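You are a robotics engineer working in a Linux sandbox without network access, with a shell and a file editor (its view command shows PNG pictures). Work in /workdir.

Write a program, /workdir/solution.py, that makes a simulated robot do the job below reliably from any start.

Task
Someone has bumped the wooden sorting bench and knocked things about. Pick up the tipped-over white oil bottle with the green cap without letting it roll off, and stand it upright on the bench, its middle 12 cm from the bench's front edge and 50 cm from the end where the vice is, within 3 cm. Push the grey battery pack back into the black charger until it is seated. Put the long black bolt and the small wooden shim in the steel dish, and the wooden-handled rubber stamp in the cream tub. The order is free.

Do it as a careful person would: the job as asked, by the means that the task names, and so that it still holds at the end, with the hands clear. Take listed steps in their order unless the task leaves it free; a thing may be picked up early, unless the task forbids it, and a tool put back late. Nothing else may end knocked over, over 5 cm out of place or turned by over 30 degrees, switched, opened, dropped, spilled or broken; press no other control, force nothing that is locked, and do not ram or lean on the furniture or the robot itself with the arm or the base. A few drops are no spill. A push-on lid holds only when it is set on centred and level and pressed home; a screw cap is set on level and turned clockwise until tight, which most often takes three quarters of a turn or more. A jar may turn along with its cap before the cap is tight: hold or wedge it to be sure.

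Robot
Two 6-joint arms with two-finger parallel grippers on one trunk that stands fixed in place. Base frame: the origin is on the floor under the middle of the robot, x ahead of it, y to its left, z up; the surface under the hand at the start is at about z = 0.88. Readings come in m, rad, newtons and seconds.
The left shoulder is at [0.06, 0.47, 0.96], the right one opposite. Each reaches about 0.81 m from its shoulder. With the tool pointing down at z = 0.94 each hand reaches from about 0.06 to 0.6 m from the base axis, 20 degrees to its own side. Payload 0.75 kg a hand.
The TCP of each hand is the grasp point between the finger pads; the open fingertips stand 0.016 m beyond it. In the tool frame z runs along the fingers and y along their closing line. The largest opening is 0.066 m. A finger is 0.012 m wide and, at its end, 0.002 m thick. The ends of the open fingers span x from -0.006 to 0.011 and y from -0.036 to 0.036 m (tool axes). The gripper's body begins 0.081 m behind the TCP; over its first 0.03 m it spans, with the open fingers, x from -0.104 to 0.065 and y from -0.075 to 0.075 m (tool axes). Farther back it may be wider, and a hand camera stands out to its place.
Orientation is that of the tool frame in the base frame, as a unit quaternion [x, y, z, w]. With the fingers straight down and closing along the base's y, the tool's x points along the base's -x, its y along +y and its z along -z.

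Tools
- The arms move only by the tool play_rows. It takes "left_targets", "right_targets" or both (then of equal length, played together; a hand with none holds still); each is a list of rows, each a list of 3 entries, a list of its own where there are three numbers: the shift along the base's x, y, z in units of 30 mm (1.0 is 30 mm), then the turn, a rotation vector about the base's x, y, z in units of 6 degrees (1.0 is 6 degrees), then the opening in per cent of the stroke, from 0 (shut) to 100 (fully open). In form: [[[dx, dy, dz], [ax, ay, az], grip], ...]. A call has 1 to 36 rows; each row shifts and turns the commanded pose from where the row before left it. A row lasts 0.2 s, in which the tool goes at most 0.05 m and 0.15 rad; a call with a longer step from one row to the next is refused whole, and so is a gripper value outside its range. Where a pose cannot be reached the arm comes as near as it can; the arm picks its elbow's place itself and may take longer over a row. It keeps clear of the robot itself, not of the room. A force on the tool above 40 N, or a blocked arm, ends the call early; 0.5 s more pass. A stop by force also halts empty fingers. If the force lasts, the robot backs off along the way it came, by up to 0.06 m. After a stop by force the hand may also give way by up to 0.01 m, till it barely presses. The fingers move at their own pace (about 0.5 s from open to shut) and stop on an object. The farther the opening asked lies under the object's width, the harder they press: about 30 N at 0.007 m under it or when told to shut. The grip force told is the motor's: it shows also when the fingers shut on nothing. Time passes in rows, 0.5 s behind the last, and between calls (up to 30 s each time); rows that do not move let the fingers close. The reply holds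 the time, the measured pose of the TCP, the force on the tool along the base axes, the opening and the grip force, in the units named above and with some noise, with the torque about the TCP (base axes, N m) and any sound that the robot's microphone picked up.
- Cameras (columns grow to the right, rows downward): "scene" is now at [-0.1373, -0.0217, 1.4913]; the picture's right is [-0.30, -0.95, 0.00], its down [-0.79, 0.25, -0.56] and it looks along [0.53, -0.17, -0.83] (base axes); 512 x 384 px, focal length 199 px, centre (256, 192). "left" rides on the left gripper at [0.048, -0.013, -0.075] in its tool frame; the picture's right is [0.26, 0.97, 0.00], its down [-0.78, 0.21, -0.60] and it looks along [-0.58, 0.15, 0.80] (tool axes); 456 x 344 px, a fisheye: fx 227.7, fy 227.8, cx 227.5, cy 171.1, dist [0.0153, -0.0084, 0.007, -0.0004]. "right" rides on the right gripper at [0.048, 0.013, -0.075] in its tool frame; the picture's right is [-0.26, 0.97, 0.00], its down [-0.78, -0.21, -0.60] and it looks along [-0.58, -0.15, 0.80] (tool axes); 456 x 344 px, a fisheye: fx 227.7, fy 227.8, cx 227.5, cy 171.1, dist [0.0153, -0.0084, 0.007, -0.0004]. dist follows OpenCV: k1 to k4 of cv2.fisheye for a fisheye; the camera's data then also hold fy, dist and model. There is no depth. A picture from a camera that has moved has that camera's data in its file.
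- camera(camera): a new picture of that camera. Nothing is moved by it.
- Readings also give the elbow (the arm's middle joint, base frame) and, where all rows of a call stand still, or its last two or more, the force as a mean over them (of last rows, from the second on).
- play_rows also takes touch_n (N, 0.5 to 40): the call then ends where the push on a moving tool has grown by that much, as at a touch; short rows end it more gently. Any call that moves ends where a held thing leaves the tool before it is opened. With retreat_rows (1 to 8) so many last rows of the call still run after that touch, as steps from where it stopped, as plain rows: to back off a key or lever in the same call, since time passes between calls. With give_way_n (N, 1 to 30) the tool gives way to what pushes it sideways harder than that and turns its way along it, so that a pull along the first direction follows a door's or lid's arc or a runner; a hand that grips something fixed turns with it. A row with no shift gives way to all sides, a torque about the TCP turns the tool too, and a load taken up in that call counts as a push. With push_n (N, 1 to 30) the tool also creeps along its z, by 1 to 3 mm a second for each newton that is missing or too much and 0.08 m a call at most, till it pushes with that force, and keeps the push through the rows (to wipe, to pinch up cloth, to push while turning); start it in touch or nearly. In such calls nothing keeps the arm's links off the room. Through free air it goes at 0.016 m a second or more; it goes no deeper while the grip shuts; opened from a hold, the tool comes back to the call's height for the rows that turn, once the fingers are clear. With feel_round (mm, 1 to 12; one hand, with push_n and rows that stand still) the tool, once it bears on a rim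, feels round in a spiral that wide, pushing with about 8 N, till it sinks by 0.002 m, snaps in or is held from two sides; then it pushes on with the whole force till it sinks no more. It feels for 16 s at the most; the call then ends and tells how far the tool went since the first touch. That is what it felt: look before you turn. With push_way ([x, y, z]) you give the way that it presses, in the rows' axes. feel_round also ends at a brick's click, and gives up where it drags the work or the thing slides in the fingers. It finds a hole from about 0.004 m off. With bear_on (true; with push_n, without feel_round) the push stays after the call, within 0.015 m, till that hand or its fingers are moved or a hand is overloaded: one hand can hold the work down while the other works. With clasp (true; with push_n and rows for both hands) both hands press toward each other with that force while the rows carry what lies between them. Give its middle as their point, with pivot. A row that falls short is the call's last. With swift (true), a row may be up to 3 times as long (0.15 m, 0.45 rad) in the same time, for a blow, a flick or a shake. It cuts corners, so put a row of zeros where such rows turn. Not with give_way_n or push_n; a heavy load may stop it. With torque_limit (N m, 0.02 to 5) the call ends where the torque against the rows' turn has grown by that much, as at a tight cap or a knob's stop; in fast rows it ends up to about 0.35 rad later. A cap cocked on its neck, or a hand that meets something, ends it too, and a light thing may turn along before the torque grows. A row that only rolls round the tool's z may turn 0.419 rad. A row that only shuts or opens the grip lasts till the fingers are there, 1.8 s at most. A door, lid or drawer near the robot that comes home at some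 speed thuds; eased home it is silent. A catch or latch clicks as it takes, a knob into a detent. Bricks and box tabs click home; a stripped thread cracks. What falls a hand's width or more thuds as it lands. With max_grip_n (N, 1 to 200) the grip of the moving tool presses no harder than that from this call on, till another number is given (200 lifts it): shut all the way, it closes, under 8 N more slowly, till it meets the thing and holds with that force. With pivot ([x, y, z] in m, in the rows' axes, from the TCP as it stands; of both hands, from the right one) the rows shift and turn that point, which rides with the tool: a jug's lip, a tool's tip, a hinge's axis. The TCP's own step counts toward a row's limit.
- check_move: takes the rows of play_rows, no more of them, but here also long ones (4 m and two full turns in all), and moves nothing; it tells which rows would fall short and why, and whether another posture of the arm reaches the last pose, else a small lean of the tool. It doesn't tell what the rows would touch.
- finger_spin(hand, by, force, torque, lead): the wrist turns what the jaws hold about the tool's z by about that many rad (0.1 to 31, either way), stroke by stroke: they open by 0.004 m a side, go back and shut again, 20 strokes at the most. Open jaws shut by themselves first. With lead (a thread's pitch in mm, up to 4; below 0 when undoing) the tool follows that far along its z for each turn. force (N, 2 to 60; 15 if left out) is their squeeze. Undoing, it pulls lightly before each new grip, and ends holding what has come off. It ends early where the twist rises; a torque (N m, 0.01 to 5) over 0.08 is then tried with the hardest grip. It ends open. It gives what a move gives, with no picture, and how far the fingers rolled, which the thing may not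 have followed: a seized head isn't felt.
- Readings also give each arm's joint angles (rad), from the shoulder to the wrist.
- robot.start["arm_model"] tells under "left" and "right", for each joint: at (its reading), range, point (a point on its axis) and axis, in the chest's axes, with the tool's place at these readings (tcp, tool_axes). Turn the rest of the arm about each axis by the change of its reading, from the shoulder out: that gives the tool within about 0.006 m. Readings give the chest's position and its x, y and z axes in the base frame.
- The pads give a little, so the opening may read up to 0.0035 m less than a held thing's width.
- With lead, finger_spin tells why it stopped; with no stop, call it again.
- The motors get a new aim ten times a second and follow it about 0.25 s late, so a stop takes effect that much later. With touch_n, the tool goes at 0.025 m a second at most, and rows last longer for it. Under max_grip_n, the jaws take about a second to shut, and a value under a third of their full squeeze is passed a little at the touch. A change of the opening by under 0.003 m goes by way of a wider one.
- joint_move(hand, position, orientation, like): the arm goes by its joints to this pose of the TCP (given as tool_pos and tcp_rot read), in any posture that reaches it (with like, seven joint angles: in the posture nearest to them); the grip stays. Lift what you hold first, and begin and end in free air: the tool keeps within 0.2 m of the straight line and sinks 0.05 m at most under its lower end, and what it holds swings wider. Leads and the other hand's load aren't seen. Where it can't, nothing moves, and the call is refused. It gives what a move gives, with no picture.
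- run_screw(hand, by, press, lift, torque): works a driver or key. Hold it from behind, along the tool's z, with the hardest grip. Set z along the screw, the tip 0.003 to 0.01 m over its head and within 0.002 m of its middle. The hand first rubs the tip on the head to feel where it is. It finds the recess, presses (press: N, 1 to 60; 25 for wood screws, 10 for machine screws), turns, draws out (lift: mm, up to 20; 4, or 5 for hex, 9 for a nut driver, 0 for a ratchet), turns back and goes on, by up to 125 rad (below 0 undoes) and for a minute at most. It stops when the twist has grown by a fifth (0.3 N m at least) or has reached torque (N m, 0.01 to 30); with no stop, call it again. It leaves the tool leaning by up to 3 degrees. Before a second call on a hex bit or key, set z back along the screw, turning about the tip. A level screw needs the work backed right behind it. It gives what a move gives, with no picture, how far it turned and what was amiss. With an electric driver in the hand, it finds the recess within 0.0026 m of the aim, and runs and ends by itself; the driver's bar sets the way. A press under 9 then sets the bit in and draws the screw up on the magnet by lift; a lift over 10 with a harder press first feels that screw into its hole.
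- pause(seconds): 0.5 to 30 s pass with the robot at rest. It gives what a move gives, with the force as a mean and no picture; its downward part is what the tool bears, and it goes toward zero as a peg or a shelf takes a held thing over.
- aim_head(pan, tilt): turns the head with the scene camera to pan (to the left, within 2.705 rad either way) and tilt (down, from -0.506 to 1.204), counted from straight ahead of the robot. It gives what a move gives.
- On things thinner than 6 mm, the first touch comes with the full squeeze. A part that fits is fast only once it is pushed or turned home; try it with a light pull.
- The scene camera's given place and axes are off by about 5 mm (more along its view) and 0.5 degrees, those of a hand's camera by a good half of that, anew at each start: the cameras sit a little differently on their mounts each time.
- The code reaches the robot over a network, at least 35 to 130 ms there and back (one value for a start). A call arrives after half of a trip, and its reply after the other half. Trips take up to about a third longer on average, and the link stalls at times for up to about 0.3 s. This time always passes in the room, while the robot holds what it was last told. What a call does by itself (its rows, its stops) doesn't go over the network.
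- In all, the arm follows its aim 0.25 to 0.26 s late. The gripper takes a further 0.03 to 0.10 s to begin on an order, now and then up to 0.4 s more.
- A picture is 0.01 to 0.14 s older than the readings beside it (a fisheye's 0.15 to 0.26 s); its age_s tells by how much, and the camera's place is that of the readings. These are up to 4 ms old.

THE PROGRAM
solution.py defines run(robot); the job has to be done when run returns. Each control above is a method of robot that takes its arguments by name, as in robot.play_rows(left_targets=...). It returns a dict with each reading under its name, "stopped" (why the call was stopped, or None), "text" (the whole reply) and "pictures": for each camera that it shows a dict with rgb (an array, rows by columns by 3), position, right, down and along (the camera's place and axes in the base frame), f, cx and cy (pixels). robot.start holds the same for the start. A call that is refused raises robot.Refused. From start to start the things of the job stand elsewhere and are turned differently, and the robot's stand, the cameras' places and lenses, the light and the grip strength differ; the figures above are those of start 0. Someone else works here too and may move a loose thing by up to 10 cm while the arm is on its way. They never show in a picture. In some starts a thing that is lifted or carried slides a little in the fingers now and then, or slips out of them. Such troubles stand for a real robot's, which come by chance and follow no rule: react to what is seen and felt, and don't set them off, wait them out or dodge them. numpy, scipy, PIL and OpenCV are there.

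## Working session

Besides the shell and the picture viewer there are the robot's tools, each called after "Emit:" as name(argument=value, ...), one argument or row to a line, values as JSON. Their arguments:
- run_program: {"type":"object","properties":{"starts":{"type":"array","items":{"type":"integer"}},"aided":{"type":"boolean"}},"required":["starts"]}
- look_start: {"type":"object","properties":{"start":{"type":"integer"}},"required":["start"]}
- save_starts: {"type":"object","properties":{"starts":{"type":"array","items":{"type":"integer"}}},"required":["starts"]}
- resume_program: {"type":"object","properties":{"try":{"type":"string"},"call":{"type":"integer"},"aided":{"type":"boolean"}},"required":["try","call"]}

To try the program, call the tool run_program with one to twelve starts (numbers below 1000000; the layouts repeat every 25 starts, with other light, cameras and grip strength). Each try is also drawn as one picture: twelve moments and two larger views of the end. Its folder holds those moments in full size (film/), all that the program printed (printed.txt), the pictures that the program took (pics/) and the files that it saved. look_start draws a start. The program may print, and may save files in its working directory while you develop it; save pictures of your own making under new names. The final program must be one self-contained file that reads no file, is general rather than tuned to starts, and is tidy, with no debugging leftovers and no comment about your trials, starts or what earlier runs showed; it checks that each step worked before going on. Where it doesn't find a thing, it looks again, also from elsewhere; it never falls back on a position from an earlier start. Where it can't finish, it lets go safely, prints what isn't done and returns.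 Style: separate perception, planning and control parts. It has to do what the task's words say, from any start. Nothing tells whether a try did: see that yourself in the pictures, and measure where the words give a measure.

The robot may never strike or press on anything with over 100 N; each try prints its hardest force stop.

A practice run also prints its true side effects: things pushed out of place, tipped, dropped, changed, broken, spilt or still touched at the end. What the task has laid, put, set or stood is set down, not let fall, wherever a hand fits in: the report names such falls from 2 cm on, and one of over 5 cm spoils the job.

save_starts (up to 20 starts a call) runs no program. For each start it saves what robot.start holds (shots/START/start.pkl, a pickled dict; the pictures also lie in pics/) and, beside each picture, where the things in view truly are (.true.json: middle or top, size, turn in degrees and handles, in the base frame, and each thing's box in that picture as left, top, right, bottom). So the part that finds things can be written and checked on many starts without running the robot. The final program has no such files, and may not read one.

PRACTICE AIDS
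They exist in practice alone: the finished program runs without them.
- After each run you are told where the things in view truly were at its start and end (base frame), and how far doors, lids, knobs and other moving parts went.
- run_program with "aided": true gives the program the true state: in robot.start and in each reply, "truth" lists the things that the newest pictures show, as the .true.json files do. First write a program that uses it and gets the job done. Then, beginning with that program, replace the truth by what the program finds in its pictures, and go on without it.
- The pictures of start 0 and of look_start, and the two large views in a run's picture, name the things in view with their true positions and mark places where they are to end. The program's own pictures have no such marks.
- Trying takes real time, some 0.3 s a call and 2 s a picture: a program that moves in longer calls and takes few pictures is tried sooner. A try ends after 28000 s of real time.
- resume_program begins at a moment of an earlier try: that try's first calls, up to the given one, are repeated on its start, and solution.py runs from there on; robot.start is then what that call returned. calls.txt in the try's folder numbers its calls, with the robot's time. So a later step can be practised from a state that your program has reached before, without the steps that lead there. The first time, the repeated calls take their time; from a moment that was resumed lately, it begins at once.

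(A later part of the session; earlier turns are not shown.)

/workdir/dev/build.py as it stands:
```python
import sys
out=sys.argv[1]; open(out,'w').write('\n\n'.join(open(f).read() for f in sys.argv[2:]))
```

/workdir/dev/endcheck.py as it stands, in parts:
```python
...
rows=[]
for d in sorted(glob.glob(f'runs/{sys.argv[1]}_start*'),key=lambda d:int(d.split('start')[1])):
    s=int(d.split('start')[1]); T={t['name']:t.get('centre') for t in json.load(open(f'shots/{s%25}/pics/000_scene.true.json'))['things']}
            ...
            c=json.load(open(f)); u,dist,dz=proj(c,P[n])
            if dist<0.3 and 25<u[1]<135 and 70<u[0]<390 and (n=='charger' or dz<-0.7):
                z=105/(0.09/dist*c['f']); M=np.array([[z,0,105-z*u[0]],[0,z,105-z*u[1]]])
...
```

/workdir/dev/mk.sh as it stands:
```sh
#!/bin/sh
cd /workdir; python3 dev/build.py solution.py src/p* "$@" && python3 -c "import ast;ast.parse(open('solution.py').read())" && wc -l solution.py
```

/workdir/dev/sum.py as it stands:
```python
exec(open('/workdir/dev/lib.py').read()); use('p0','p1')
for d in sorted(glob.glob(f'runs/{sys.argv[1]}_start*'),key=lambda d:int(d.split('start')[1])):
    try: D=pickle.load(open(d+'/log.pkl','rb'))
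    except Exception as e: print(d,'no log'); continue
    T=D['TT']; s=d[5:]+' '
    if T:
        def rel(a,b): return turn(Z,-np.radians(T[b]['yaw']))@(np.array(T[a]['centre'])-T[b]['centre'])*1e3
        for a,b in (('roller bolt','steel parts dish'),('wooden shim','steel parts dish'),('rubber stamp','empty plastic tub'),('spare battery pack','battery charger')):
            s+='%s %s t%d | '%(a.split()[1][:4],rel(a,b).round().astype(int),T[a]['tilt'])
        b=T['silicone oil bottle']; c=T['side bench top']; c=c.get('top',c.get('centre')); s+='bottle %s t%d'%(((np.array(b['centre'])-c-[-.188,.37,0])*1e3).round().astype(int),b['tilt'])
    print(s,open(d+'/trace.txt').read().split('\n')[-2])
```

View /workdir/tmp/s.png

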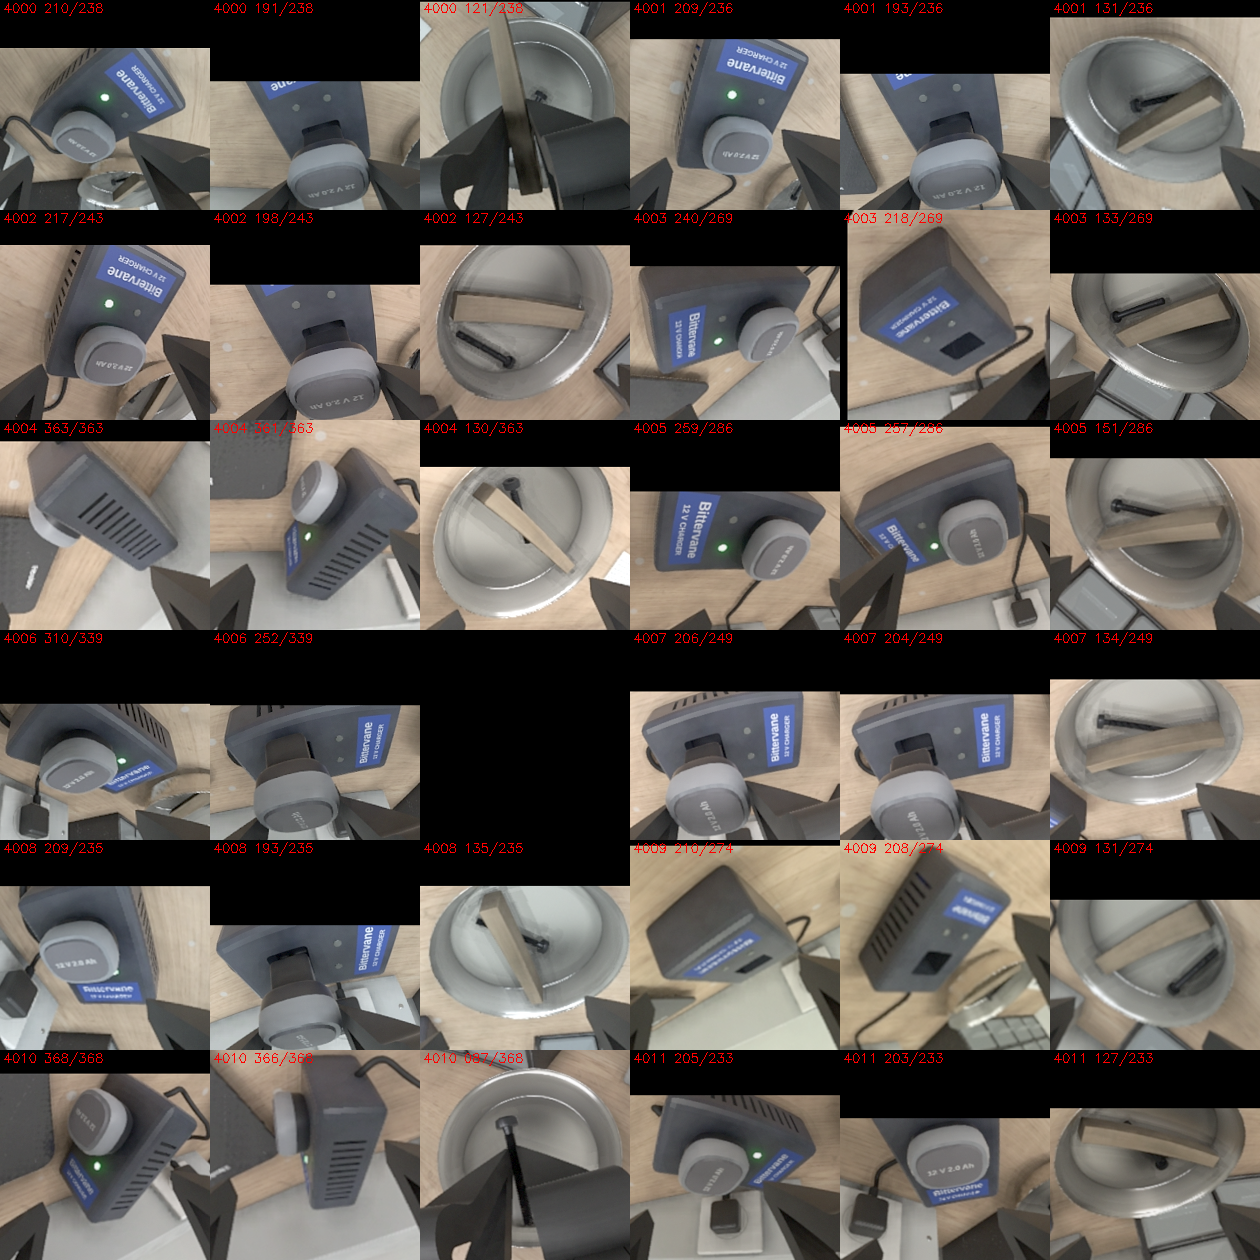

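```bash
cd /workdir; sed -i "s/if dist<0.3 and 25<u\[1\]<135 and 70<u\[0\]<390 and (n=='charger' or dz<-0.7)/if dist<0.33 and 5<u[1]<165 and 50<u[0]<410 and (n=='charger' or dz<-0.55)/; s/for d in sorted(glob.glob(f'runs\/{sys.argv\[1\]}_start\*')/for d in sorted(sum([glob.glob(f'runs\/{a}*') for a in sys.argv[1].split(',')],[])/" dev/endcheck.py; python3 dev/endcheck.py 034_start4006,034_start4007,034_start4008,034_start4009; awk '{d=$2-p; p=$2; printf "%s:%s:%.1f ", $1, substr($4,1,1), d}' runs/034_start4006/calls.txt | cut -c1500-; ls runs/034_start4006/pics | grep png | tr '\n' ' ' | sed 's/.png//g; s/_right/R/g; s/_left/L/g'
```

```text
:5.2 162:c:0.0 163:p:4.2 164:c:0.1 165:p:4.5 166:c:0.1 167:p:1.8 168:p:3.8 169:c:0.1 170:p:3.4 171:c:0.0 172:p:1.6 173:p:1.4 174:p:1.5 175:p:2.2 176:c:0.1 177:p:7.1 178:c:0.1 179:p:3.8 180:p:1.3 181:p:1.0 182:p:3.0 183:p:1.0 184:p:3.4 185:c:0.1 186:p:4.3 187:c:0.1 188:p:8.3 189:p:1.0 190:p:6.2 191:c:0.1 192:p:3.3 193:c:0.1 194:p:4.5 195:c:0.1 196:p:4.2 197:c:0.0 198:p:3.8 199:c:0.0 200:p:3.7 201:c:0.1 202:p:3.0 203:c:0.0 204:p:1.6 205:p:1.4 206:p:1.5 207:p:1.9 208:c:0.1 209:p:6.3 210:c:0.1 211:p:3.2 212:c:0.1 213:p:2.5 214:c:0.1 215:p:3.3 216:p:1.5 217:p:1.4 218:p:1.5 219:p:1.9 220:p:2.0 221:p:2.0 222:p:3.4 223:c:0.1 224:p:1.9 225:p:1.4 226:p:1.4 227:p:1.4 228:p:2.0 229:p:2.6 230:c:0.1 231:p:1.9 232:p:1.4 233:p:1.4 234:p:1.4 235:p:1.4 236:p:2.0 237:p:2.0 238:p:3.9 239:c:0.1 240:p:2.0 241:p:1.4 242:p:1.5 243:p:1.4 244:p:1.9 245:p:2.0 246:p:2.0 247:p:2.8 248:c:0.1 249:p:2.0 250:p:1.4 251:p:1.6 252:p:1.4 253:p:2.0 254:p:1.3 255:p:1.4 256:p:1.3 257:p:1.7 258:p:2.0 259:p:2.2 260:p:2.6 261:p:2.4 262:p:1.4 263:p:1.4 264:p:2.8 265:p:0.8 266:p:2.4 267:c:0.1 268:p:3.7 269:c:0.1 270:p:5.3 271:c:0.0 272:p:3.7 273:c:0.0 274:p:6.5 275:c:0.1 276:p:3.0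 277:c:0.1 278:p:1.6 279:p:1.4 280:p:1.4 281:p:1.5 282:p:2.0 283:c:0.1 284:p:8.3 285:p:4.2 286:c:0.0 287:p:3.1 288:c:0.1 289:p:1.8 290:p:1.0 291:p:2.7 292:p:1.2 293:p:3.2 294:c:0.1 295:p:4.4 296:c:0.1 297:p:7.1 
000L 000R 000_scene 006_scene 009L 011L 014L 017L 020L 023L 025L 028L 030L 034R 038R 040R 043R 045R 049R 051R 054R 056R 059R 061R 065L 068L 070L 073L 077L 079L 088L 093L 096L 103R 105R 108R 110R 113R 115R 120R 122R 132R 134R 137R 139R 141R 143R 147R 149R 154R 157R 164R 166R 169R 171R 175R 177R 181R 184R 186R 194L 196L 198L 200L 203L 206L 211L 213L 221L 223L 228R 230R 232R 234R 236R 238R 240R 246R 248R 250R 252R 262R 269R 279R 288R 308R 310R 313R 315R 317R 319R 325R 329R 331R 337R 339R 
```

View /workdir/tmp/s.png

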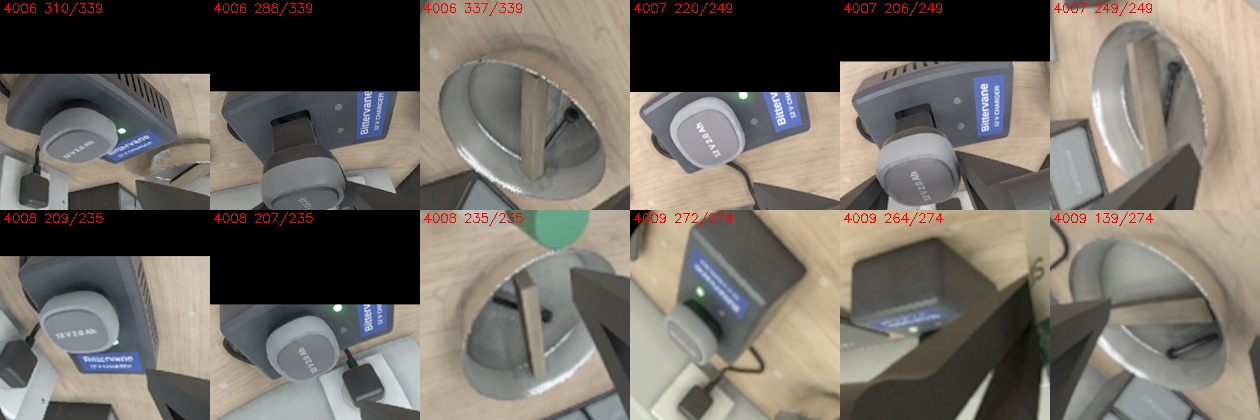

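```bash
cd /workdir; dev/mk.sh dev/log.py
```

```text
2807 solution.py
```

Emit:
run_program(
  starts=[4006,522,523,524,512,514,529,535],
  aided=true,
)

```text
start 4006: the program ran to its end; ended at 735 s after 304 calls; force stops 0; side effects: none; picture: runs/035_start4006/film.png
truly, at the start (base frame, m): battery charger middle [0.694, -0.198, 0.904], turned -166.0 degrees; roller bolt middle [0.482, 0.045, 0.884], turned -90.0 degrees; steel parts dish middle [0.645, -0.015, 0.901], turned -159.0 degrees; wooden shim middle [0.448, -0.115, 0.89], turned 12.0 degrees; silicone oil bottle middle [0.444, -0.337, 0.902], turned 2.0 degrees; side bench top top [0.638, -0.42, 0.88], turned -90.0 degrees; rubber stamp middle [0.45, -0.22, 0.919], turned -90.0 degrees; empty plastic tub middle [0.47, 0.179, 0.91], turned 122.0 degrees; spare battery pack middle [0.39, 0.03, 0.907], turned -90.0 degrees; vice jaw middle [0.333, 0.32, 0.95], slid to -0.0 (shut 0.0, open 0.08); vice screw bar middle [0.258, 0.32, 0.926], turned to -0.0 degrees (shut 0.0, open 200.0); lid middle [0.444, -0.394, 0.902], turned 2.0 degrees
truly, at the end (base frame, m): battery charger middle [0.693, -0.198, 0.904], turned -166.0 degrees; roller bolt middle [0.616, 0.099, 0.899], turned -134.0 degrees; steel parts dish middle [0.628, 0.075, 0.901], turned -157.0 degrees; wooden shim middle [0.632, 0.092, 0.911], turned -19.0 degrees; silicone oil bottle middle [0.45, -0.053, 0.941], turned 14.0 degrees; side bench top top [0.638, -0.42, 0.88], turned -90.0 degrees; rubber stamp middle [0.471, 0.182, 0.923], turned -164.0 degrees; empty plastic tub middle [0.47, 0.179, 0.91], turned 122.0 degrees; ink pad middle [0.41, -0.58, 0.888], turned -90.0 degrees; motor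 test switch middle [0.53, -0.7, 0.951], turned to 0.0 degrees (shut 0.0, open 60.0); vice screw bar middle [0.258, 0.32, 0.926], turned to -0.0 degrees (shut 0.0, open 200.0); vice jaw middle [0.333, 0.32, 0.95], slid to -0.0 (shut 0.0, open 0.08)
truly, parts that move: vice jaw slides from 0 (shut) to 80 (open) mm: -0 at the start, -0 to -0 on the way, -0 at the end; vice screw bar turns from 0 (shut) to 200 (open) degrees: -0 at the start, -0 to -0 on the way, -0 at the end; motor test switch turns from 0 (shut) to 60 (open) degrees: 0 at the start, 0 to 0 on the way, 0 at the end; second left small parts cabinet drawer slides from 0 (shut) to 125 (open) mm: 0 at the start, 0 to 0 on the way, 0 at the end; second second small parts cabinet drawer slides from 0 (shut) to 125 (open) mm: 0 at the start, 0 to 0 on the way, 0 at the end; third left small parts cabinet drawer slides from 0 (shut) to 125 (open) mm: 0 at the start, 0 to 0 on the way, 0 at the end; top left small parts cabinet drawer slides from 0 (shut) to 125 (open) mm: 0 at the start, 0 to 0 on the way, 0 at the end; top second small parts cabinet drawer slides from 0 (shut) to 125 (open) mm: 0 at the start, 0 to 0 on the way, 0 at the end
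Starting the step afresh: the dish is not where it was.

start 522: the program ran to its end; ended at 454 s after 208 calls; force stops 0; side effects: none; picture: runs/035_start522/film.png
truly, at the start (base frame, m): battery charger middle [0.547, -0.198, 0.904], turned -86.0 degrees; roller bolt middle [0.432, -0.005, 0.884], turned -90.0 degrees; steel parts dish middle [0.576, -0.061, 0.901], turned -2.0 degrees; wooden shim middle [0.388, -0.159, 0.89], turned -4.0 degrees; silicone oil bottle middle [0.394, -0.387, 0.902], turned 2.0 degrees; side bench top top [0.588, -0.47, 0.88], turned -90.0 degrees; rubber stamp middle [0.4, -0.27, 0.919], turned -90.0 degrees; empty plastic tub middle [0.433, 0.128, 0.91], turned -148.0 degrees; vice jaw middle [0.283, 0.27, 0.95], slid to -0.0 (shut 0.0, open 0.08); vice screw bar middle [0.208, 0.27, 0.926], turned to -0.0 degrees (shut 0.0, open 200.0); spare battery pack middle [0.34, -0.02, 0.907], turned -90.0 degrees; lid middle [0.394, -0.444, 0.902], turned 2.0 degrees
truly, at the end (base frame, m): battery charger middle [0.548, -0.197, 0.904], turned -86.0 degrees; roller bolt middle [0.563, -0.072, 0.898], turned -19.0 degrees; steel parts dish middle [0.576, -0.061, 0.901], turned -2.0 degrees; wooden shim middle [0.577, -0.064, 0.911], turned 12.0 degrees; silicone oil bottle middle [0.399, -0.101, 0.941], turned 134.0 degrees; side bench top top [0.588, -0.47, 0.88], turned -90.0 degrees; rubber stamp middle [0.434, 0.13, 0.923], turned -106.0 degrees; empty plastic tub middle [0.433, 0.128, 0.91], turned -148.0 degrees; ink pad middle [0.36, -0.63, 0.888], turned -90.0 degrees; motor test switch middle [0.48, -0.75, 0.951], turned to 0.0 degrees (shut 0.0, open 60.0); parts scale tare button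 middle [0.514, -0.505, 0.899], slid to -0.0 (shut 0.0, open 0.002)
truly, parts that move: vice jaw slides from 0 (shut) to 80 (open) mm: -0 at the start, -0 to -0 on the way, -0 at the end; vice screw bar turns from 0 (shut) to 200 (open) degrees: -0 at the start, -0 to -0 on the way, -0 at the end; motor test switch turns from 0 (shut) to 60 (open) degrees: 0 at the start, 0 to 0 on the way, 0 at the end; second left small parts cabinet drawer slides from 0 (shut) to 125 (open) mm: 0 at the start, 0 to 0 on the way, 0 at the end; top left small parts cabinet drawer slides from 0 (shut) to 125 (open) mm: 0 at the start, 0 to 0 on the way, 0 at the end; second second small parts cabinet drawer slides from 0 (shut) to 125 (open) mm: 0 at the start, 0 to 0 on the way, 0 at the end; top second small parts cabinet drawer slides from 0 (shut) to 125 (open) mm: 0 at the start, 0 to 0 on the way, 0 at the end; left side bench drawer slides from 0 (shut) to 385 (open) mm: 0 at the start, 0 to 0 on the way, 0 at the end

start 523: the program ran to its end; ended at 468 s after 211 calls; force stops 0; side effects: none; picture: runs/035_start523/film.png
truly, at the start (base frame, m): battery charger middle [0.611, -0.32, 0.904], turned 42.0 degrees; roller bolt middle [0.382, -0.055, 0.884], turned -90.0 degrees; steel parts dish middle [0.582, -0.116, 0.901], turned -70.0 degrees; wooden shim middle [0.36, -0.216, 0.89], turned -30.0 degrees; silicone oil bottle middle [0.344, -0.437, 0.902], turned 2.0 degrees; side bench top top [0.538, -0.52, 0.88], turned -90.0 degrees; rubber stamp middle [0.35, -0.319, 0.919], turned -90.0 degrees; empty plastic tub middle [0.454, 0.063, 0.91], turned -91.0 degrees; ink pad middle [0.31, -0.68, 0.888], turned -90.0 degrees; vice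 jaw middle [0.233, 0.22, 0.95], slid to -0.0 (shut 0.0, open 0.08); motor test switch middle [0.43, -0.8, 0.951], turned to 0.0 degrees (shut 0.0, open 60.0); lid middle [0.344, -0.494, 0.902], turned 2.0 degrees; vice screw bar middle [0.158, 0.22, 0.926], turned to -0.0 degrees (shut 0.0, open 200.0)
truly, at the end (base frame, m): battery charger middle [0.612, -0.32, 0.904], turned 42.0 degrees; roller bolt middle [0.57, -0.128, 0.898], turned 115.0 degrees; steel parts dish middle [0.582, -0.116, 0.901], turned -70.0 degrees; wooden shim middle [0.576, -0.117, 0.91], turned -119.0 degrees; silicone oil bottle middle [0.35, -0.153, 0.941], turned -44.0 degrees; side bench top top [0.538, -0.52, 0.88], turned -90.0 degrees; rubber stamp middle [0.456, 0.063, 0.923], turned -29.0 degrees; empty plastic tub middle [0.454, 0.063, 0.91], turned -91.0 degrees; ink pad middle [0.31, -0.68, 0.888], turned -90.0 degrees; motor test switch middle [0.43, -0.8, 0.951], turned to 0.0 degrees (shut 0.0, open 60.0); parts scale tare button middle [0.464, -0.555, 0.899], slid to -0.0 (shut 0.0, open 0.002)
truly, parts that move: vice jaw slides from 0 (shut) to 80 (open) mm: -0 at the start, -0 to -0 on the way, -0 at the end; motor test switch turns from 0 (shut) to 60 (open) degrees: 0 at the start, 0 to 0 on the way, 0 at the end; vice screw bar turns from 0 (shut) to 200 (open) degrees: -0 at the start, -0 to -0 on the way, -0 at the end; second left small parts cabinet drawer slides from 0 (shut) to 125 (open) mm: 0 at the start, 0 to 0 on the way, 0 at the end; top left small parts cabinet drawer slides from 0 (shut) to 125 (open) mm: 0 at the start, 0 to 0 on the way, 0 at the end; second second small parts cabinet drawer slides from 0 (shut) to 125 (open) mm: 0 at the start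, 0 to 0 on the way, 0 at the end; top second small parts cabinet drawer slides from 0 (shut) to 125 (open) mm: 0 at the start, 0 to 0 on the way, 0 at the end; third left small parts cabinet drawer slides from 0 (shut) to 125 (open) mm: 0 at the start, 0 to 0 on the way, 0 at the end
Starting the step afresh: the shim is not where it was.

start 524: the program ran to its end; ended at 468 s after 204 calls; force stops 0; side effects: none; picture: runs/035_start524/film.png
truly, at the start (base frame, m): battery charger middle [0.515, -0.233, 0.904], turned -80.0 degrees; roller bolt middle [0.382, -0.055, 0.884], turned -90.0 degrees; steel parts dish middle [0.604, -0.075, 0.901], turned 9.0 degrees; wooden shim middle [0.29, -0.184, 0.89], turned 123.0 degrees; silicone oil bottle middle [0.344, -0.437, 0.902], turned 2.0 degrees; side bench top top [0.538, -0.52, 0.88], turned -90.0 degrees; rubber stamp middle [0.35, -0.319, 0.919], turned -90.0 degrees; empty plastic tub middle [0.385, 0.088, 0.91], turned -30.0 degrees; vice jaw middle [0.233, 0.22, 0.95], slid to -0.0 (shut 0.0, open 0.08); spare battery pack middle [0.29, -0.07, 0.907], turned -90.0 degrees; lid middle [0.344, -0.494, 0.902], turned 2.0 degrees; vice screw bar middle [0.158, 0.22, 0.926], turned to -0.0 degrees (shut 0.0, open 200.0); parts scale middle [0.55, -0.5, 0.889], turned -90.0 degrees
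truly, at the end (base frame, m): battery charger middle [0.515, -0.234, 0.904], turned -80.0 degrees; roller bolt middle [0.591, -0.089, 0.898], turned -67.0 degrees; steel parts dish middle [0.604, -0.075, 0.901], turned 9.0 degrees; wooden shim middle [0.597, -0.069, 0.908], turned 41.0 degrees; silicone oil bottle middle [0.35, -0.152, 0.941], turned 150.0 degrees; side bench top top [0.538, -0.52, 0.88], turned -90.0 degrees; rubber stamp middle [0.386, 0.087, 0.923], turned 165.0 degrees; empty plastic tub middle [0.385, 0.088, 0.91], turned -30.0 degrees; ink pad middle [0.31, -0.68, 0.888], turned -90.0 degrees; motor test switch middle [0.43, -0.8, 0.951], turned to 0.0 degrees (shut 0.0, open 60.0); parts scale tare button middle [0.464, -0.555, 0.899], slid to -0.0 (shut 0.0, open 0.002)
truly, parts that move: vice jaw slides from 0 (shut) to 80 (open) mm: -0 at the start, -0 to -0 on the way, -0 at the end; vice screw bar turns from 0 (shut) to 200 (open) degrees: -0 at the start, -0 to -0 on the way, -0 at the end; motor test switch turns from 0 (shut) to 60 (open) degrees: 0 at the start, 0 to 0 on the way, 0 at the end; second second small parts cabinet drawer slides from 0 (shut) to 125 (open) mm: 0 at the start, 0 to 0 on the way, 0 at the end; second left small parts cabinet drawer slides from 0 (shut) to 125 (open) mm: 0 at the start, 0 to 0 on the way, 0 at the end; top second small parts cabinet drawer slides from 0 (shut) to 125 (open) mm: 0 at the start, 0 to 0 on the way, 0 at the end; top left small parts cabinet drawer slides from 0 (shut) to 125 (open) mm: 0 at the start, 0 to 0 on the way, 0 at the end; third second small parts cabinet drawer slides from 0 (shut) to 125 (open) mm: 0 at the start, 0 to 0 on the way, 0 at the end

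start 512: the program ran to its end; ended at 486 s after 211 calls; force stops 0; side effects: none; picture: runs/035_start512/film.png
truly, at the start (base frame, m): battery charger middle [0.646, -0.237, 0.904], turned 59.0 degrees; roller bolt middle [0.432, -0.005, 0.884], turned -90.0 degrees; steel parts dish middle [0.624, -0.054, 0.901], turned -67.0 degrees; wooden shim middle [0.343, -0.147, 0.89], turned -46.0 degrees; silicone oil bottle middle [0.394, -0.387, 0.902], turned 2.0 degrees; side bench top top [0.588, -0.47, 0.88], turned -90.0 degrees; rubber stamp middle [0.4, -0.27, 0.919], turned -90.0 degrees; empty plastic tub middle [0.493, 0.127, 0.91], turned -102.0 degrees; vice jaw middle [0.283, 0.27, 0.95], slid to -0.0 (shut 0.0, open 0.08); vice screw bar middle [0.208, 0.27, 0.926], turned to -0.0 degrees (shut 0.0, open 200.0); spare battery pack middle [0.34, -0.02, 0.907], turned -90.0 degrees; lid middle [0.394, -0.444, 0.902], turned 2.0 degrees
truly, at the end (base frame, m): battery charger middle [0.647, -0.239, 0.904], turned 58.0 degrees; roller bolt middle [0.62, -0.056, 0.899], turned -39.0 degrees; steel parts dish middle [0.624, -0.054, 0.901], turned -67.0 degrees; wooden shim middle [0.623, -0.05, 0.911], turned -1.0 degrees; silicone oil bottle middle [0.4, -0.1, 0.941], turned 89.0 degrees; side bench top top [0.588, -0.47, 0.88], turned -90.0 degrees; rubber stamp middle [0.498, 0.128, 0.923], turned -180.0 degrees; empty plastic tub middle [0.493, 0.127, 0.91], turned -102.0 degrees; ink pad middle [0.36, -0.63, 0.888], turned -90.0 degrees; motor test switch middle [0.48, -0.75, 0.951], turned to 0.0 degrees (shut 0.0, open 60.0); parts scale tare button middle [0.514, -0.505, 0.899], slid to -0.0 (shut 0.0, open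 0.002); vice jaw middle [0.283, 0.27, 0.95], slid to -0.0 (shut 0.0, open 0.08)
truly, parts that move: vice jaw slides from 0 (shut) to 80 (open) mm: -0 at the start, -0 to -0 on the way, -0 at the end; vice screw bar turns from 0 (shut) to 200 (open) degrees: -0 at the start, -0 to -0 on the way, -0 at the end; motor test switch turns from 0 (shut) to 60 (open) degrees: 0 at the start, 0 to 0 on the way, 0 at the end; second left small parts cabinet drawer slides from 0 (shut) to 125 (open) mm: 0 at the start, 0 to 0 on the way, 0 at the end; top left small parts cabinet drawer slides from 0 (shut) to 125 (open) mm: 0 at the start, 0 to 0 on the way, 0 at the end; second second small parts cabinet drawer slides from 0 (shut) to 125 (open) mm: 0 at the start, 0 to 0 on the way, 0 at the end; top second small parts cabinet drawer slides from 0 (shut) to 125 (open) mm: 0 at the start, 0 to 0 on the way, 0 at the end; top right small parts cabinet drawer slides from 0 (shut) to 125 (open) mm: 0 at the start, 0 to 0 on the way, 0 at the end

start 514: the program ran to its end; ended at 471 s after 202 calls; force stops 0; side effects: none; picture: runs/035_start514/film.png
truly, at the start (base frame, m): battery charger middle [0.599, -0.238, 0.904], turned 1.0 degrees; roller bolt middle [0.382, -0.055, 0.884], turned -90.0 degrees; steel parts dish middle [0.524, -0.07, 0.901], turned -90.0 degrees; wooden shim middle [0.291, -0.289, 0.89], turned 66.0 degrees; silicone oil bottle middle [0.344, -0.437, 0.902], turned 2.0 degrees; side bench top top [0.538, -0.52, 0.88], turned -90.0 degrees; rubber stamp middle [0.35, -0.32, 0.919], turned -90.0 degrees; empty plastic tub middle [0.407, 0.093, 0.91], turned 102.0 degrees; spare battery pack middle [0.29, -0.07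, 0.907], turned -90.0 degrees; vice jaw middle [0.233, 0.22, 0.95], slid to -0.0 (shut 0.0, open 0.08); vice screw bar middle [0.158, 0.22, 0.926], turned to -0.0 degrees (shut 0.0, open 200.0); lid middle [0.344, -0.494, 0.902], turned 2.0 degrees
truly, at the end (base frame, m): battery charger middle [0.599, -0.237, 0.904], turned 1.0 degrees; roller bolt middle [0.512, -0.082, 0.898], turned 148.0 degrees; steel parts dish middle [0.524, -0.07, 0.901], turned -90.0 degrees; wooden shim middle [0.524, -0.062, 0.909], turned -167.0 degrees; silicone oil bottle middle [0.349, -0.154, 0.941], turned 119.0 degrees; side bench top top [0.538, -0.52, 0.88], turned -90.0 degrees; rubber stamp middle [0.408, 0.093, 0.923], turned 121.0 degrees; empty plastic tub middle [0.407, 0.093, 0.91], turned 102.0 degrees; ink pad middle [0.31, -0.68, 0.888], turned -90.0 degrees; motor test switch middle [0.43, -0.8, 0.951], turned to 0.0 degrees (shut 0.0, open 60.0); parts scale tare button middle [0.464, -0.555, 0.899], slid to -0.0 (shut 0.0, open 0.002)
truly, parts that move: vice jaw slides from 0 (shut) to 80 (open) mm: -0 at the start, -0 to -0 on the way, -0 at the end; vice screw bar turns from 0 (shut) to 200 (open) degrees: -0 at the start, -0 to -0 on the way, -0 at the end; motor test switch turns from 0 (shut) to 60 (open) degrees: 0 at the start, 0 to 0 on the way, 0 at the end; second second small parts cabinet drawer slides from 0 (shut) to 125 (open) mm: 0 at the start, 0 to 0 on the way, 0 at the end; second left small parts cabinet drawer slides from 0 (shut) to 125 (open) mm: 0 at the start, 0 to 0 on the way, 0 at the end; top second small parts cabinet drawer slides from 0 (shut) to 125 (open) mm: 0 at the start, 0 to 0 on the way, 0 at the end; top left small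 parts cabinet drawer slides from 0 (shut) to 125 (open) mm: 0 at the start, 0 to 0 on the way, 0 at the end; third second small parts cabinet drawer slides from 0 (shut) to 125 (open) mm: 0 at the start, 0 to 0 on the way, 0 at the end

start 529: the program ran to its end; ended at 633 s after 262 calls; force stops 0; side effects: none; picture: runs/035_start529/film.png
truly, at the start (base frame, m): battery charger middle [0.67, -0.394, 0.92], turned 67.0 degrees; roller bolt middle [0.382, -0.055, 0.884], turned -90.0 degrees; steel parts dish middle [0.535, -0.092, 0.901], turned -20.0 degrees; wooden shim middle [0.316, -0.174, 0.89], turned -115.0 degrees; silicone oil bottle middle [0.344, -0.437, 0.902], turned 2.0 degrees; side bench top top [0.538, -0.52, 0.88], turned -90.0 degrees; rubber stamp middle [0.35, -0.32, 0.919], turned -90.0 degrees; empty plastic tub middle [0.321, 0.048, 0.91], turned 152.0 degrees; ink pad middle [0.31, -0.68, 0.888], turned -90.0 degrees; vice jaw middle [0.233, 0.22, 0.95], slid to -0.0 (shut 0.0, open 0.08); motor test switch middle [0.43, -0.8, 0.951], turned to 0.0 degrees (shut 0.0, open 60.0); vice screw bar middle [0.158, 0.22, 0.926], turned to -0.0 degrees (shut 0.0, open 200.0)
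truly, at the end (base frame, m): battery charger middle [0.655, -0.374, 0.92], turned 74.0 degrees; roller bolt middle [0.523, -0.104, 0.898], turned 146.0 degrees; steel parts dish middle [0.535, -0.092, 0.901], turned -20.0 degrees; wooden shim middle [0.536, -0.084, 0.909], turned -1.0 degrees; silicone oil bottle middle [0.35, -0.15, 0.941], turned 16.0 degrees; side bench top top [0.538, -0.52, 0.88], turned -90.0 degrees; rubber stamp middle [0.32, 0.05, 0.923], turned -89.0 degrees; empty plastic tub middle [0.321, 0.048, 0.91], turned 152.0 degrees; ink pad middle [0.31, -0.68, 0.888], turned -90.0 degrees; motor test switch middle [0.43, -0.8, 0.951], turned to 0.0 degrees (shut 0.0, open 60.0); parts scale tare button middle [0.462, -0.556, 0.899], slid to -0.0 (shut 0.0, open 0.002)
truly, parts that move: vice jaw slides from 0 (shut) to 80 (open) mm: -0 at the start, -0 to -0 on the way, -0 at the end; motor test switch turns from 0 (shut) to 60 (open) degrees: 0 at the start, 0 to 0 on the way, 0 at the end; vice screw bar turns from 0 (shut) to 200 (open) degrees: -0 at the start, -0 to -0 on the way, -0 at the end; second second small parts cabinet drawer slides from 0 (shut) to 125 (open) mm: 0 at the start, 0 to 0 on the way, 0 at the end; second left small parts cabinet drawer slides from 0 (shut) to 125 (open) mm: 0 at the start, 0 to 0 on the way, 0 at the end; top second small parts cabinet drawer slides from 0 (shut) to 125 (open) mm: 0 at the start, 0 to 0 on the way, 0 at the end; top left small parts cabinet drawer slides from 0 (shut) to 125 (open) mm: 0 at the start, 0 to 0 on the way, 0 at the end; third second small parts cabinet drawer slides from 0 (shut) to 125 (open) mm: 0 at the start, 0 to 0 on the way, 0 at the end

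start 535: the program ran to its end; ended at 776 s after 351 calls; force stops 3, the hardest at 40 N; side effects: none; picture: runs/035_start535/film.png
truly, at the start (base frame, m): battery charger middle [0.688, -0.333, 0.92], turned 63.0 degrees; roller bolt middle [0.432, -0.005, 0.884], turned -90.0 degrees; steel parts dish middle [0.655, -0.061, 0.901], turned -48.0 degrees; wooden shim middle [0.352, -0.108, 0.89], turned -28.0 degrees; silicone oil bottle middle [0.394, -0.387, 0.902], turned 2.0 degrees; side bench top top [0.588, -0.47, 0.88], turned -90.0 degrees; rubber stamp middle [0.4, -0.27, 0.919], turned -90.0 degrees; empty plastic tub middle [0.501, 0.111, 0.91], turned 87.0 degrees; vice jaw middle [0.283, 0.27, 0.95], slid to -0.0 (shut 0.0, open 0.08); lid middle [0.394, -0.444, 0.902], turned 2.0 degrees; vice screw bar middle [0.208, 0.27, 0.926], turned to -0.0 degrees (shut 0.0, open 200.0); spare battery pack middle [0.34, -0.02, 0.907], turned -90.0 degrees; parts scale middle [0.599, -0.451, 0.889], turned -90.0 degrees; ink pad middle [0.36, -0.63, 0.888], turned -90.0 degrees
truly, at the end (base frame, m): battery charger middle [0.703, -0.326, 0.921], turned 75.0 degrees; roller bolt middle [0.654, -0.097, 0.899], turned -67.0 degrees; steel parts dish middle [0.655, -0.061, 0.901], turned -48.0 degrees; wooden shim middle [0.654, -0.062, 0.904], turned -150.0 degrees; silicone oil bottle middle [0.4, -0.098, 0.941], turned 89.0 degrees; side bench top top [0.588, -0.47, 0.88], turned -90.0 degrees; rubber stamp middle [0.502, 0.112, 0.923], turned -179.0 degrees; empty plastic tub middle [0.501, 0.111, 0.91], turned 87.0 degrees; ink pad middle [0.36, -0.63, 0.888], turned -90.0 degrees; motor test switch middle [0.48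, -0.75, 0.951], turned to 0.0 degrees (shut 0.0, open 60.0); parts scale tare button middle [0.513, -0.505, 0.899], slid to -0.0 (shut 0.0, open 0.002); vice jaw middle [0.283, 0.27, 0.95], slid to -0.0 (shut 0.0, open 0.08)
truly, parts that move: vice jaw slides from 0 (shut) to 80 (open) mm: -0 at the start, -0 to -0 on the way, -0 at the end; vice screw bar turns from 0 (shut) to 200 (open) degrees: -0 at the start, -0 to -0 on the way, -0 at the end; motor test switch turns from 0 (shut) to 60 (open) degrees: 0 at the start, 0 to 0 on the way, 0 at the end; second left small parts cabinet drawer slides from 0 (shut) to 125 (open) mm: 0 at the start, 0 to 0 on the way, 0 at the end; top left small parts cabinet drawer slides from 0 (shut) to 125 (open) mm: 0 at the start, 0 to 0 on the way, 0 at the end; second second small parts cabinet drawer slides from 0 (shut) to 125 (open) mm: 0 at the start, 0 to 0 on the way, 0 at the end; top second small parts cabinet drawer slides from 0 (shut) to 125 (open) mm: 0 at the start, 0 to 0 on the way, 0 at the end; top third small parts cabinet drawer slides from 0 (shut) to 125 (open) mm: 0 at the start, 0 to 0 on the way, 0 at the end
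```

```bash
cd /workdir; python3 dev/sum.py 035; for s in 4006 535 529; do echo "== $s"; grep -h "^!!\|SLID\|probe\|force on\|push_home\|\] roll\|heard" runs/035_start$s/trace.txt | cut -c1-150; done
```

```text
035_start512 bolt [ 0 -4 -2] t86 | shim [-4  1 10] t7 | stam [-2  5 13] t0 | batt [-1 20 23] t0 | bottle [ 0  0 61] t0 calls 211 pics 73 real 463 t 485.6
035_start514 bolt [ 12 -12  -3] t86 | shim [-8  0  8] t13 | stam [ 0 -1 13] t0 | batt [ 0 20 23] t0 | bottle [-1 -4 61] t0 calls 202 pics 71 real 453 t 471.1
035_start522 bolt [-13 -11  -3] t87 | shim [ 1 -3 10] t11 | stam [-2 -1 13] t0 | batt [ 0 19 23] t0 | bottle [-1 -1 61] t0 calls 208 pics 74 real 438 t 454.0
035_start523 bolt [  7 -15  -3] t86 | shim [-1 -6  9] t6 | stam [ 0  2 13] t0 | batt [ 0 20 23] t0 | bottle [ 0 -3 61] t0 calls 211 pics 76 real 455 t 467.7
035_start524 bolt [-15 -12  -3] t86 | shim [-6  7  7] t14 | stam [ 1  0 13] t0 | batt [ 0 20 23] t0 | bottle [ 0 -2 61] t0 calls 204 pics 72 real 463 t 468.3
035_start529 bolt [ -7 -15  -3] t86 | shim [-2  8  8] t10 | stam [ 2 -1 13] t0 | batt [-19  24   0] t90 | bottle [ 0  0 61] t0 calls 262 pics 91 real 564 t 632.7
035_start535 bolt [ 26 -25  -2] t86 | shim [ 0 -1  3] t0 | stam [ 1 -1 13] t0 | batt [-23  20   1] t88 | bottle [ 0  2 61] t0 calls 351 pics 106 real 681 t 776.0
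035_start4006 bolt [  2 -27  -2] t86 | shim [-10 -14  10] t70 | stam [ 2 -2 13] t0 | batt [ 0 20 23] t0 | bottle [ 0 -3 61] t0 calls 304 pics 102 real 599 t 734.8
== 4006
!! Starting the step afresh: the dish is not where it was.
   held shim score 0.75 ('SLID', [2.1, 0.1, 5.8, 0.2, 77.3, 0.1]) gap 10.6
   probe [-0.3  0.  26.7]
   probe [-1.9  0.7 25.9]
   probe [-0.9  0.3 26.6]
   probe [ 0.6  0.5 26.7]
   probe [ 1.5 -0.4 19.4]
   probe [ 1.7 -0.7 14.8]
[269 t=660] push_home right
   <271 play_rows> None | ['heard: snap']
== 535
[184 t=414] roll right
   probe [-0.1 -1.7 27.9]
   probe [-0.1 -2.  26.4]
   probe [ 1.8 -3.6 25.7]
   probe [-2.4 -1.9 27.3]
   probe [-2.7 -3.1 23.6]
   probe [-1.5 -3.4 23.3]
   probe [-3.  -1.9 28.7]
   probe [-0.6 -2.5 28.8]
   probe [-4.7 -5.8 21.6]
   probe [-3.3 -1.4 26.5]
   probe [-3.2 -3.1 24.1]
   probe [-5.  -4.5 20.7]
[257 t=558] push_home right
   held battery score 0.61 ('SLID', [1.4, 0.0, -3.4, 0.5, 223.4, -0.4]) gap 49.2
   probe [ 0.2 -0.4 25.3]
   probe [-0.5 -0.6 24.2]
   probe [-0.2 -1.7 24.4]
   probe [-1.2  0.5 26.2]
   probe [-1.   0.2 26.4]
   probe [-1.  -0.5 26. ]
   probe [-0.   2.8 26.3]
   probe [ 0.4  2.1 19.3]
   probe [ 0.6  1.3 16.8]
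[305 t=656] push_home right
   <306 play_rows> stopped in row 5 (right hand): the force on the tool passed its limit at 40 N (the readings are from after the stop); the commanded
   <307 play_rows> stopped in row 5 (right hand): the force on the tool passed its limit at 40 N (the readings are from after the stop); the commanded
   <308 play_rows> stopped in row 6 (right hand): the force on the tool passed its limit at 40 N (the readings are from after the stop); the commanded
   <312 play_rows> None | ['heard: snap']
[331 t=709] roll right
== 529
   held shim score 0.72 ('SLID', [-1.7, 0.3, 2.4, -0.8, 0.2, 1.4]) gap 10.8
   held bottle score 0.65 ('SLID', [1.1, 0.2, 3.3, -0.3, -33.6, 0.4]) gap 43.6
[172 t=412] roll right
   probe [ 0.2 -0.1 26.2]
   probe [ 0.9 -0.2 21.9]
   probe [ 1.4 -0.  14.8]
[220 t=522] push_home right
   <222 play_rows> None | ['heard: snap']
[242 t=564] roll right
```

Emit:
run_program(
  starts=[600,601,602,603,604,605,606,607,608,609,610,611],
  aided=true,
)

```text
start 600: the program ran to its end; ended at 523 s after 198 calls; force stops 0; side effects: none; picture: runs/036_start600/film.png
truly, at the start (base frame, m): battery charger middle [0.589, -0.253, 0.904], turned -64.0 degrees; roller bolt middle [0.382, -0.055, 0.884], turned -90.0 degrees; steel parts dish middle [0.605, -0.074, 0.901], turned 6.0 degrees; wooden shim middle [0.3, -0.17, 0.89], turned 29.0 degrees; silicone oil bottle middle [0.344, -0.437, 0.902], turned 2.0 degrees; side bench top top [0.538, -0.52, 0.88], turned -90.0 degrees; rubber stamp middle [0.35, -0.32, 0.919], turned -90.0 degrees; empty plastic tub middle [0.397, 0.108, 0.91], turned 145.0 degrees; lid middle [0.344, -0.494, 0.902], turned 2.0 degrees; spare battery pack middle [0.29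, -0.07, 0.907], turned -90.0 degrees; vice jaw middle [0.233, 0.22, 0.95], slid to -0.0 (shut 0.0, open 0.08); vice screw bar middle [0.158, 0.22, 0.926], turned to -0.0 degrees (shut 0.0, open 200.0); parts scale middle [0.55, -0.5, 0.889], turned -90.0 degrees
truly, at the end (base frame, m): battery charger middle [0.588, -0.253, 0.904], turned -64.0 degrees; roller bolt middle [0.592, -0.087, 0.898], turned -66.0 degrees; steel parts dish middle [0.605, -0.074, 0.901], turned 6.0 degrees; wooden shim middle [0.594, -0.068, 0.909], turned -122.0 degrees; silicone oil bottle middle [0.351, -0.153, 0.941], turned 180.0 degrees; side bench top top [0.538, -0.52, 0.88], turned -90.0 degrees; rubber stamp middle [0.397, 0.107, 0.923], turned -178.0 degrees; empty plastic tub middle [0.397, 0.108, 0.91], turned 145.0 degrees; ink pad middle [0.31, -0.68, 0.888], turned -90.0 degrees; motor test switch middle [0.43, -0.8, 0.951], turned to 0.0 degrees (shut 0.0, open 60.0); parts scale tare button middle [0.464, -0.555, 0.899], slid to -0.0 (shut 0.0, open 0.002)
truly, parts that move: vice jaw slides from 0 (shut) to 80 (open) mm: -0 at the start, -0 to -0 on the way, -0 at the end; vice screw bar turns from 0 (shut) to 200 (open) degrees: -0 at the start, -0 to -0 on the way, -0 at the end; motor test switch turns from 0 (shut) to 60 (open) degrees: 0 at the start, 0 to 0 on the way, 0 at the end; second second small parts cabinet drawer slides from 0 (shut) to 125 (open) mm: 0 at the start, 0 to 0 on the way, 0 at the end; second left small parts cabinet drawer slides from 0 (shut) to 125 (open) mm: 0 at the start, 0 to 0 on the way, 0 at the end; top second small parts cabinet drawer slides from 0 (shut) to 125 (open) mm: 0 at the start, 0 to 0 on the way, 0 at the end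; top left small parts cabinet drawer slides from 0 (shut) to 125 (open) mm: 0 at the start, 0 to 0 on the way, 0 at the end; third second small parts cabinet drawer slides from 0 (shut) to 125 (open) mm: 0 at the start, 0 to 0 on the way, 0 at the end

start 601: the simulator could not run this start; take another

start 602: the simulator could not run this start; take another

start 603: the simulator could not run this start; take another

start 604: the simulator could not run this start; take another

start 605: the simulator could not run this start; take another

start 606: the simulator could not run this start; take another

start 607: the simulator could not run this start; take another

start 608: the simulator could not run this start; take another

start 609: the simulator could not run this start; take another

start 610: the simulator could not run this start; take another

start 611: the simulator could not run this start; take another
```

```bash
cd /workdir; ls runs | tail -8; python3 dev/sum.py 036; df -h /workdir /tmp | cat; du -sh runs tmp; free -m; ps aux --sort=-%cpu | head -5 | cut -c1-160; diff -r src tmp/src_033 && echo "src unchanged"; dev/mk.sh; md5sum solution.py tmp/plain_034.py
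```

```text
036_start604
036_start605
036_start606
036_start607
036_start608
036_start609
036_start610
036_start611
036_start600 bolt [-14 -12  -3] t86 | shim [-10   7   8] t10 | stam [-1  1 13] t0 | batt [ 0 20 23] t0 | bottle [ 1 -3 61] t0 calls 198 pics 71 real 2601 t 523.1
runs/036_start601 no log
runs/036_start602 no log
runs/036_start603 no log
runs/036_start604 no log
runs/036_start605 no log
runs/036_start606 no log
runs/036_start607 no log
runs/036_start608 no log
runs/036_start609 no log
runs/036_start610 no log
runs/036_start611 no log
Filesystem      Size  Used Avail Use% Mounted on
/dev/vda        252G   11G   71G  13% /
/dev/vda        252G   11G   71G  13% /
8.8G	runs
212M	tmp
               total        used        free      shared  buff/cache   available
Mem:            3984         404        3467          13         355        3580
Swap:              0           0           0
USER       PID %CPU %MEM    VSZ   RSS TTY      STAT START   TIME COMMAND
root        51  1.1  0.0      0     0 ?        S    12:16   6:44 [kswapd0]
root         1  0.5  0.3  67828 14368 ?        S<Ll 12:16   3:03 /process_api --firecracker-init --addr 0.0.0.0:2024 --max-ws-buffer-size 32768 --block-local-co
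root      9834  0.1  0.0      0     0 ?        I    21:39   0:01 [kdamond.0]
src unchanged
2714 solution.py
e13ccae3d462b53497d9db49919b1286  solution.py
e13ccae3d462b53497d9db49919b1286  tmp/plain_034.py
```

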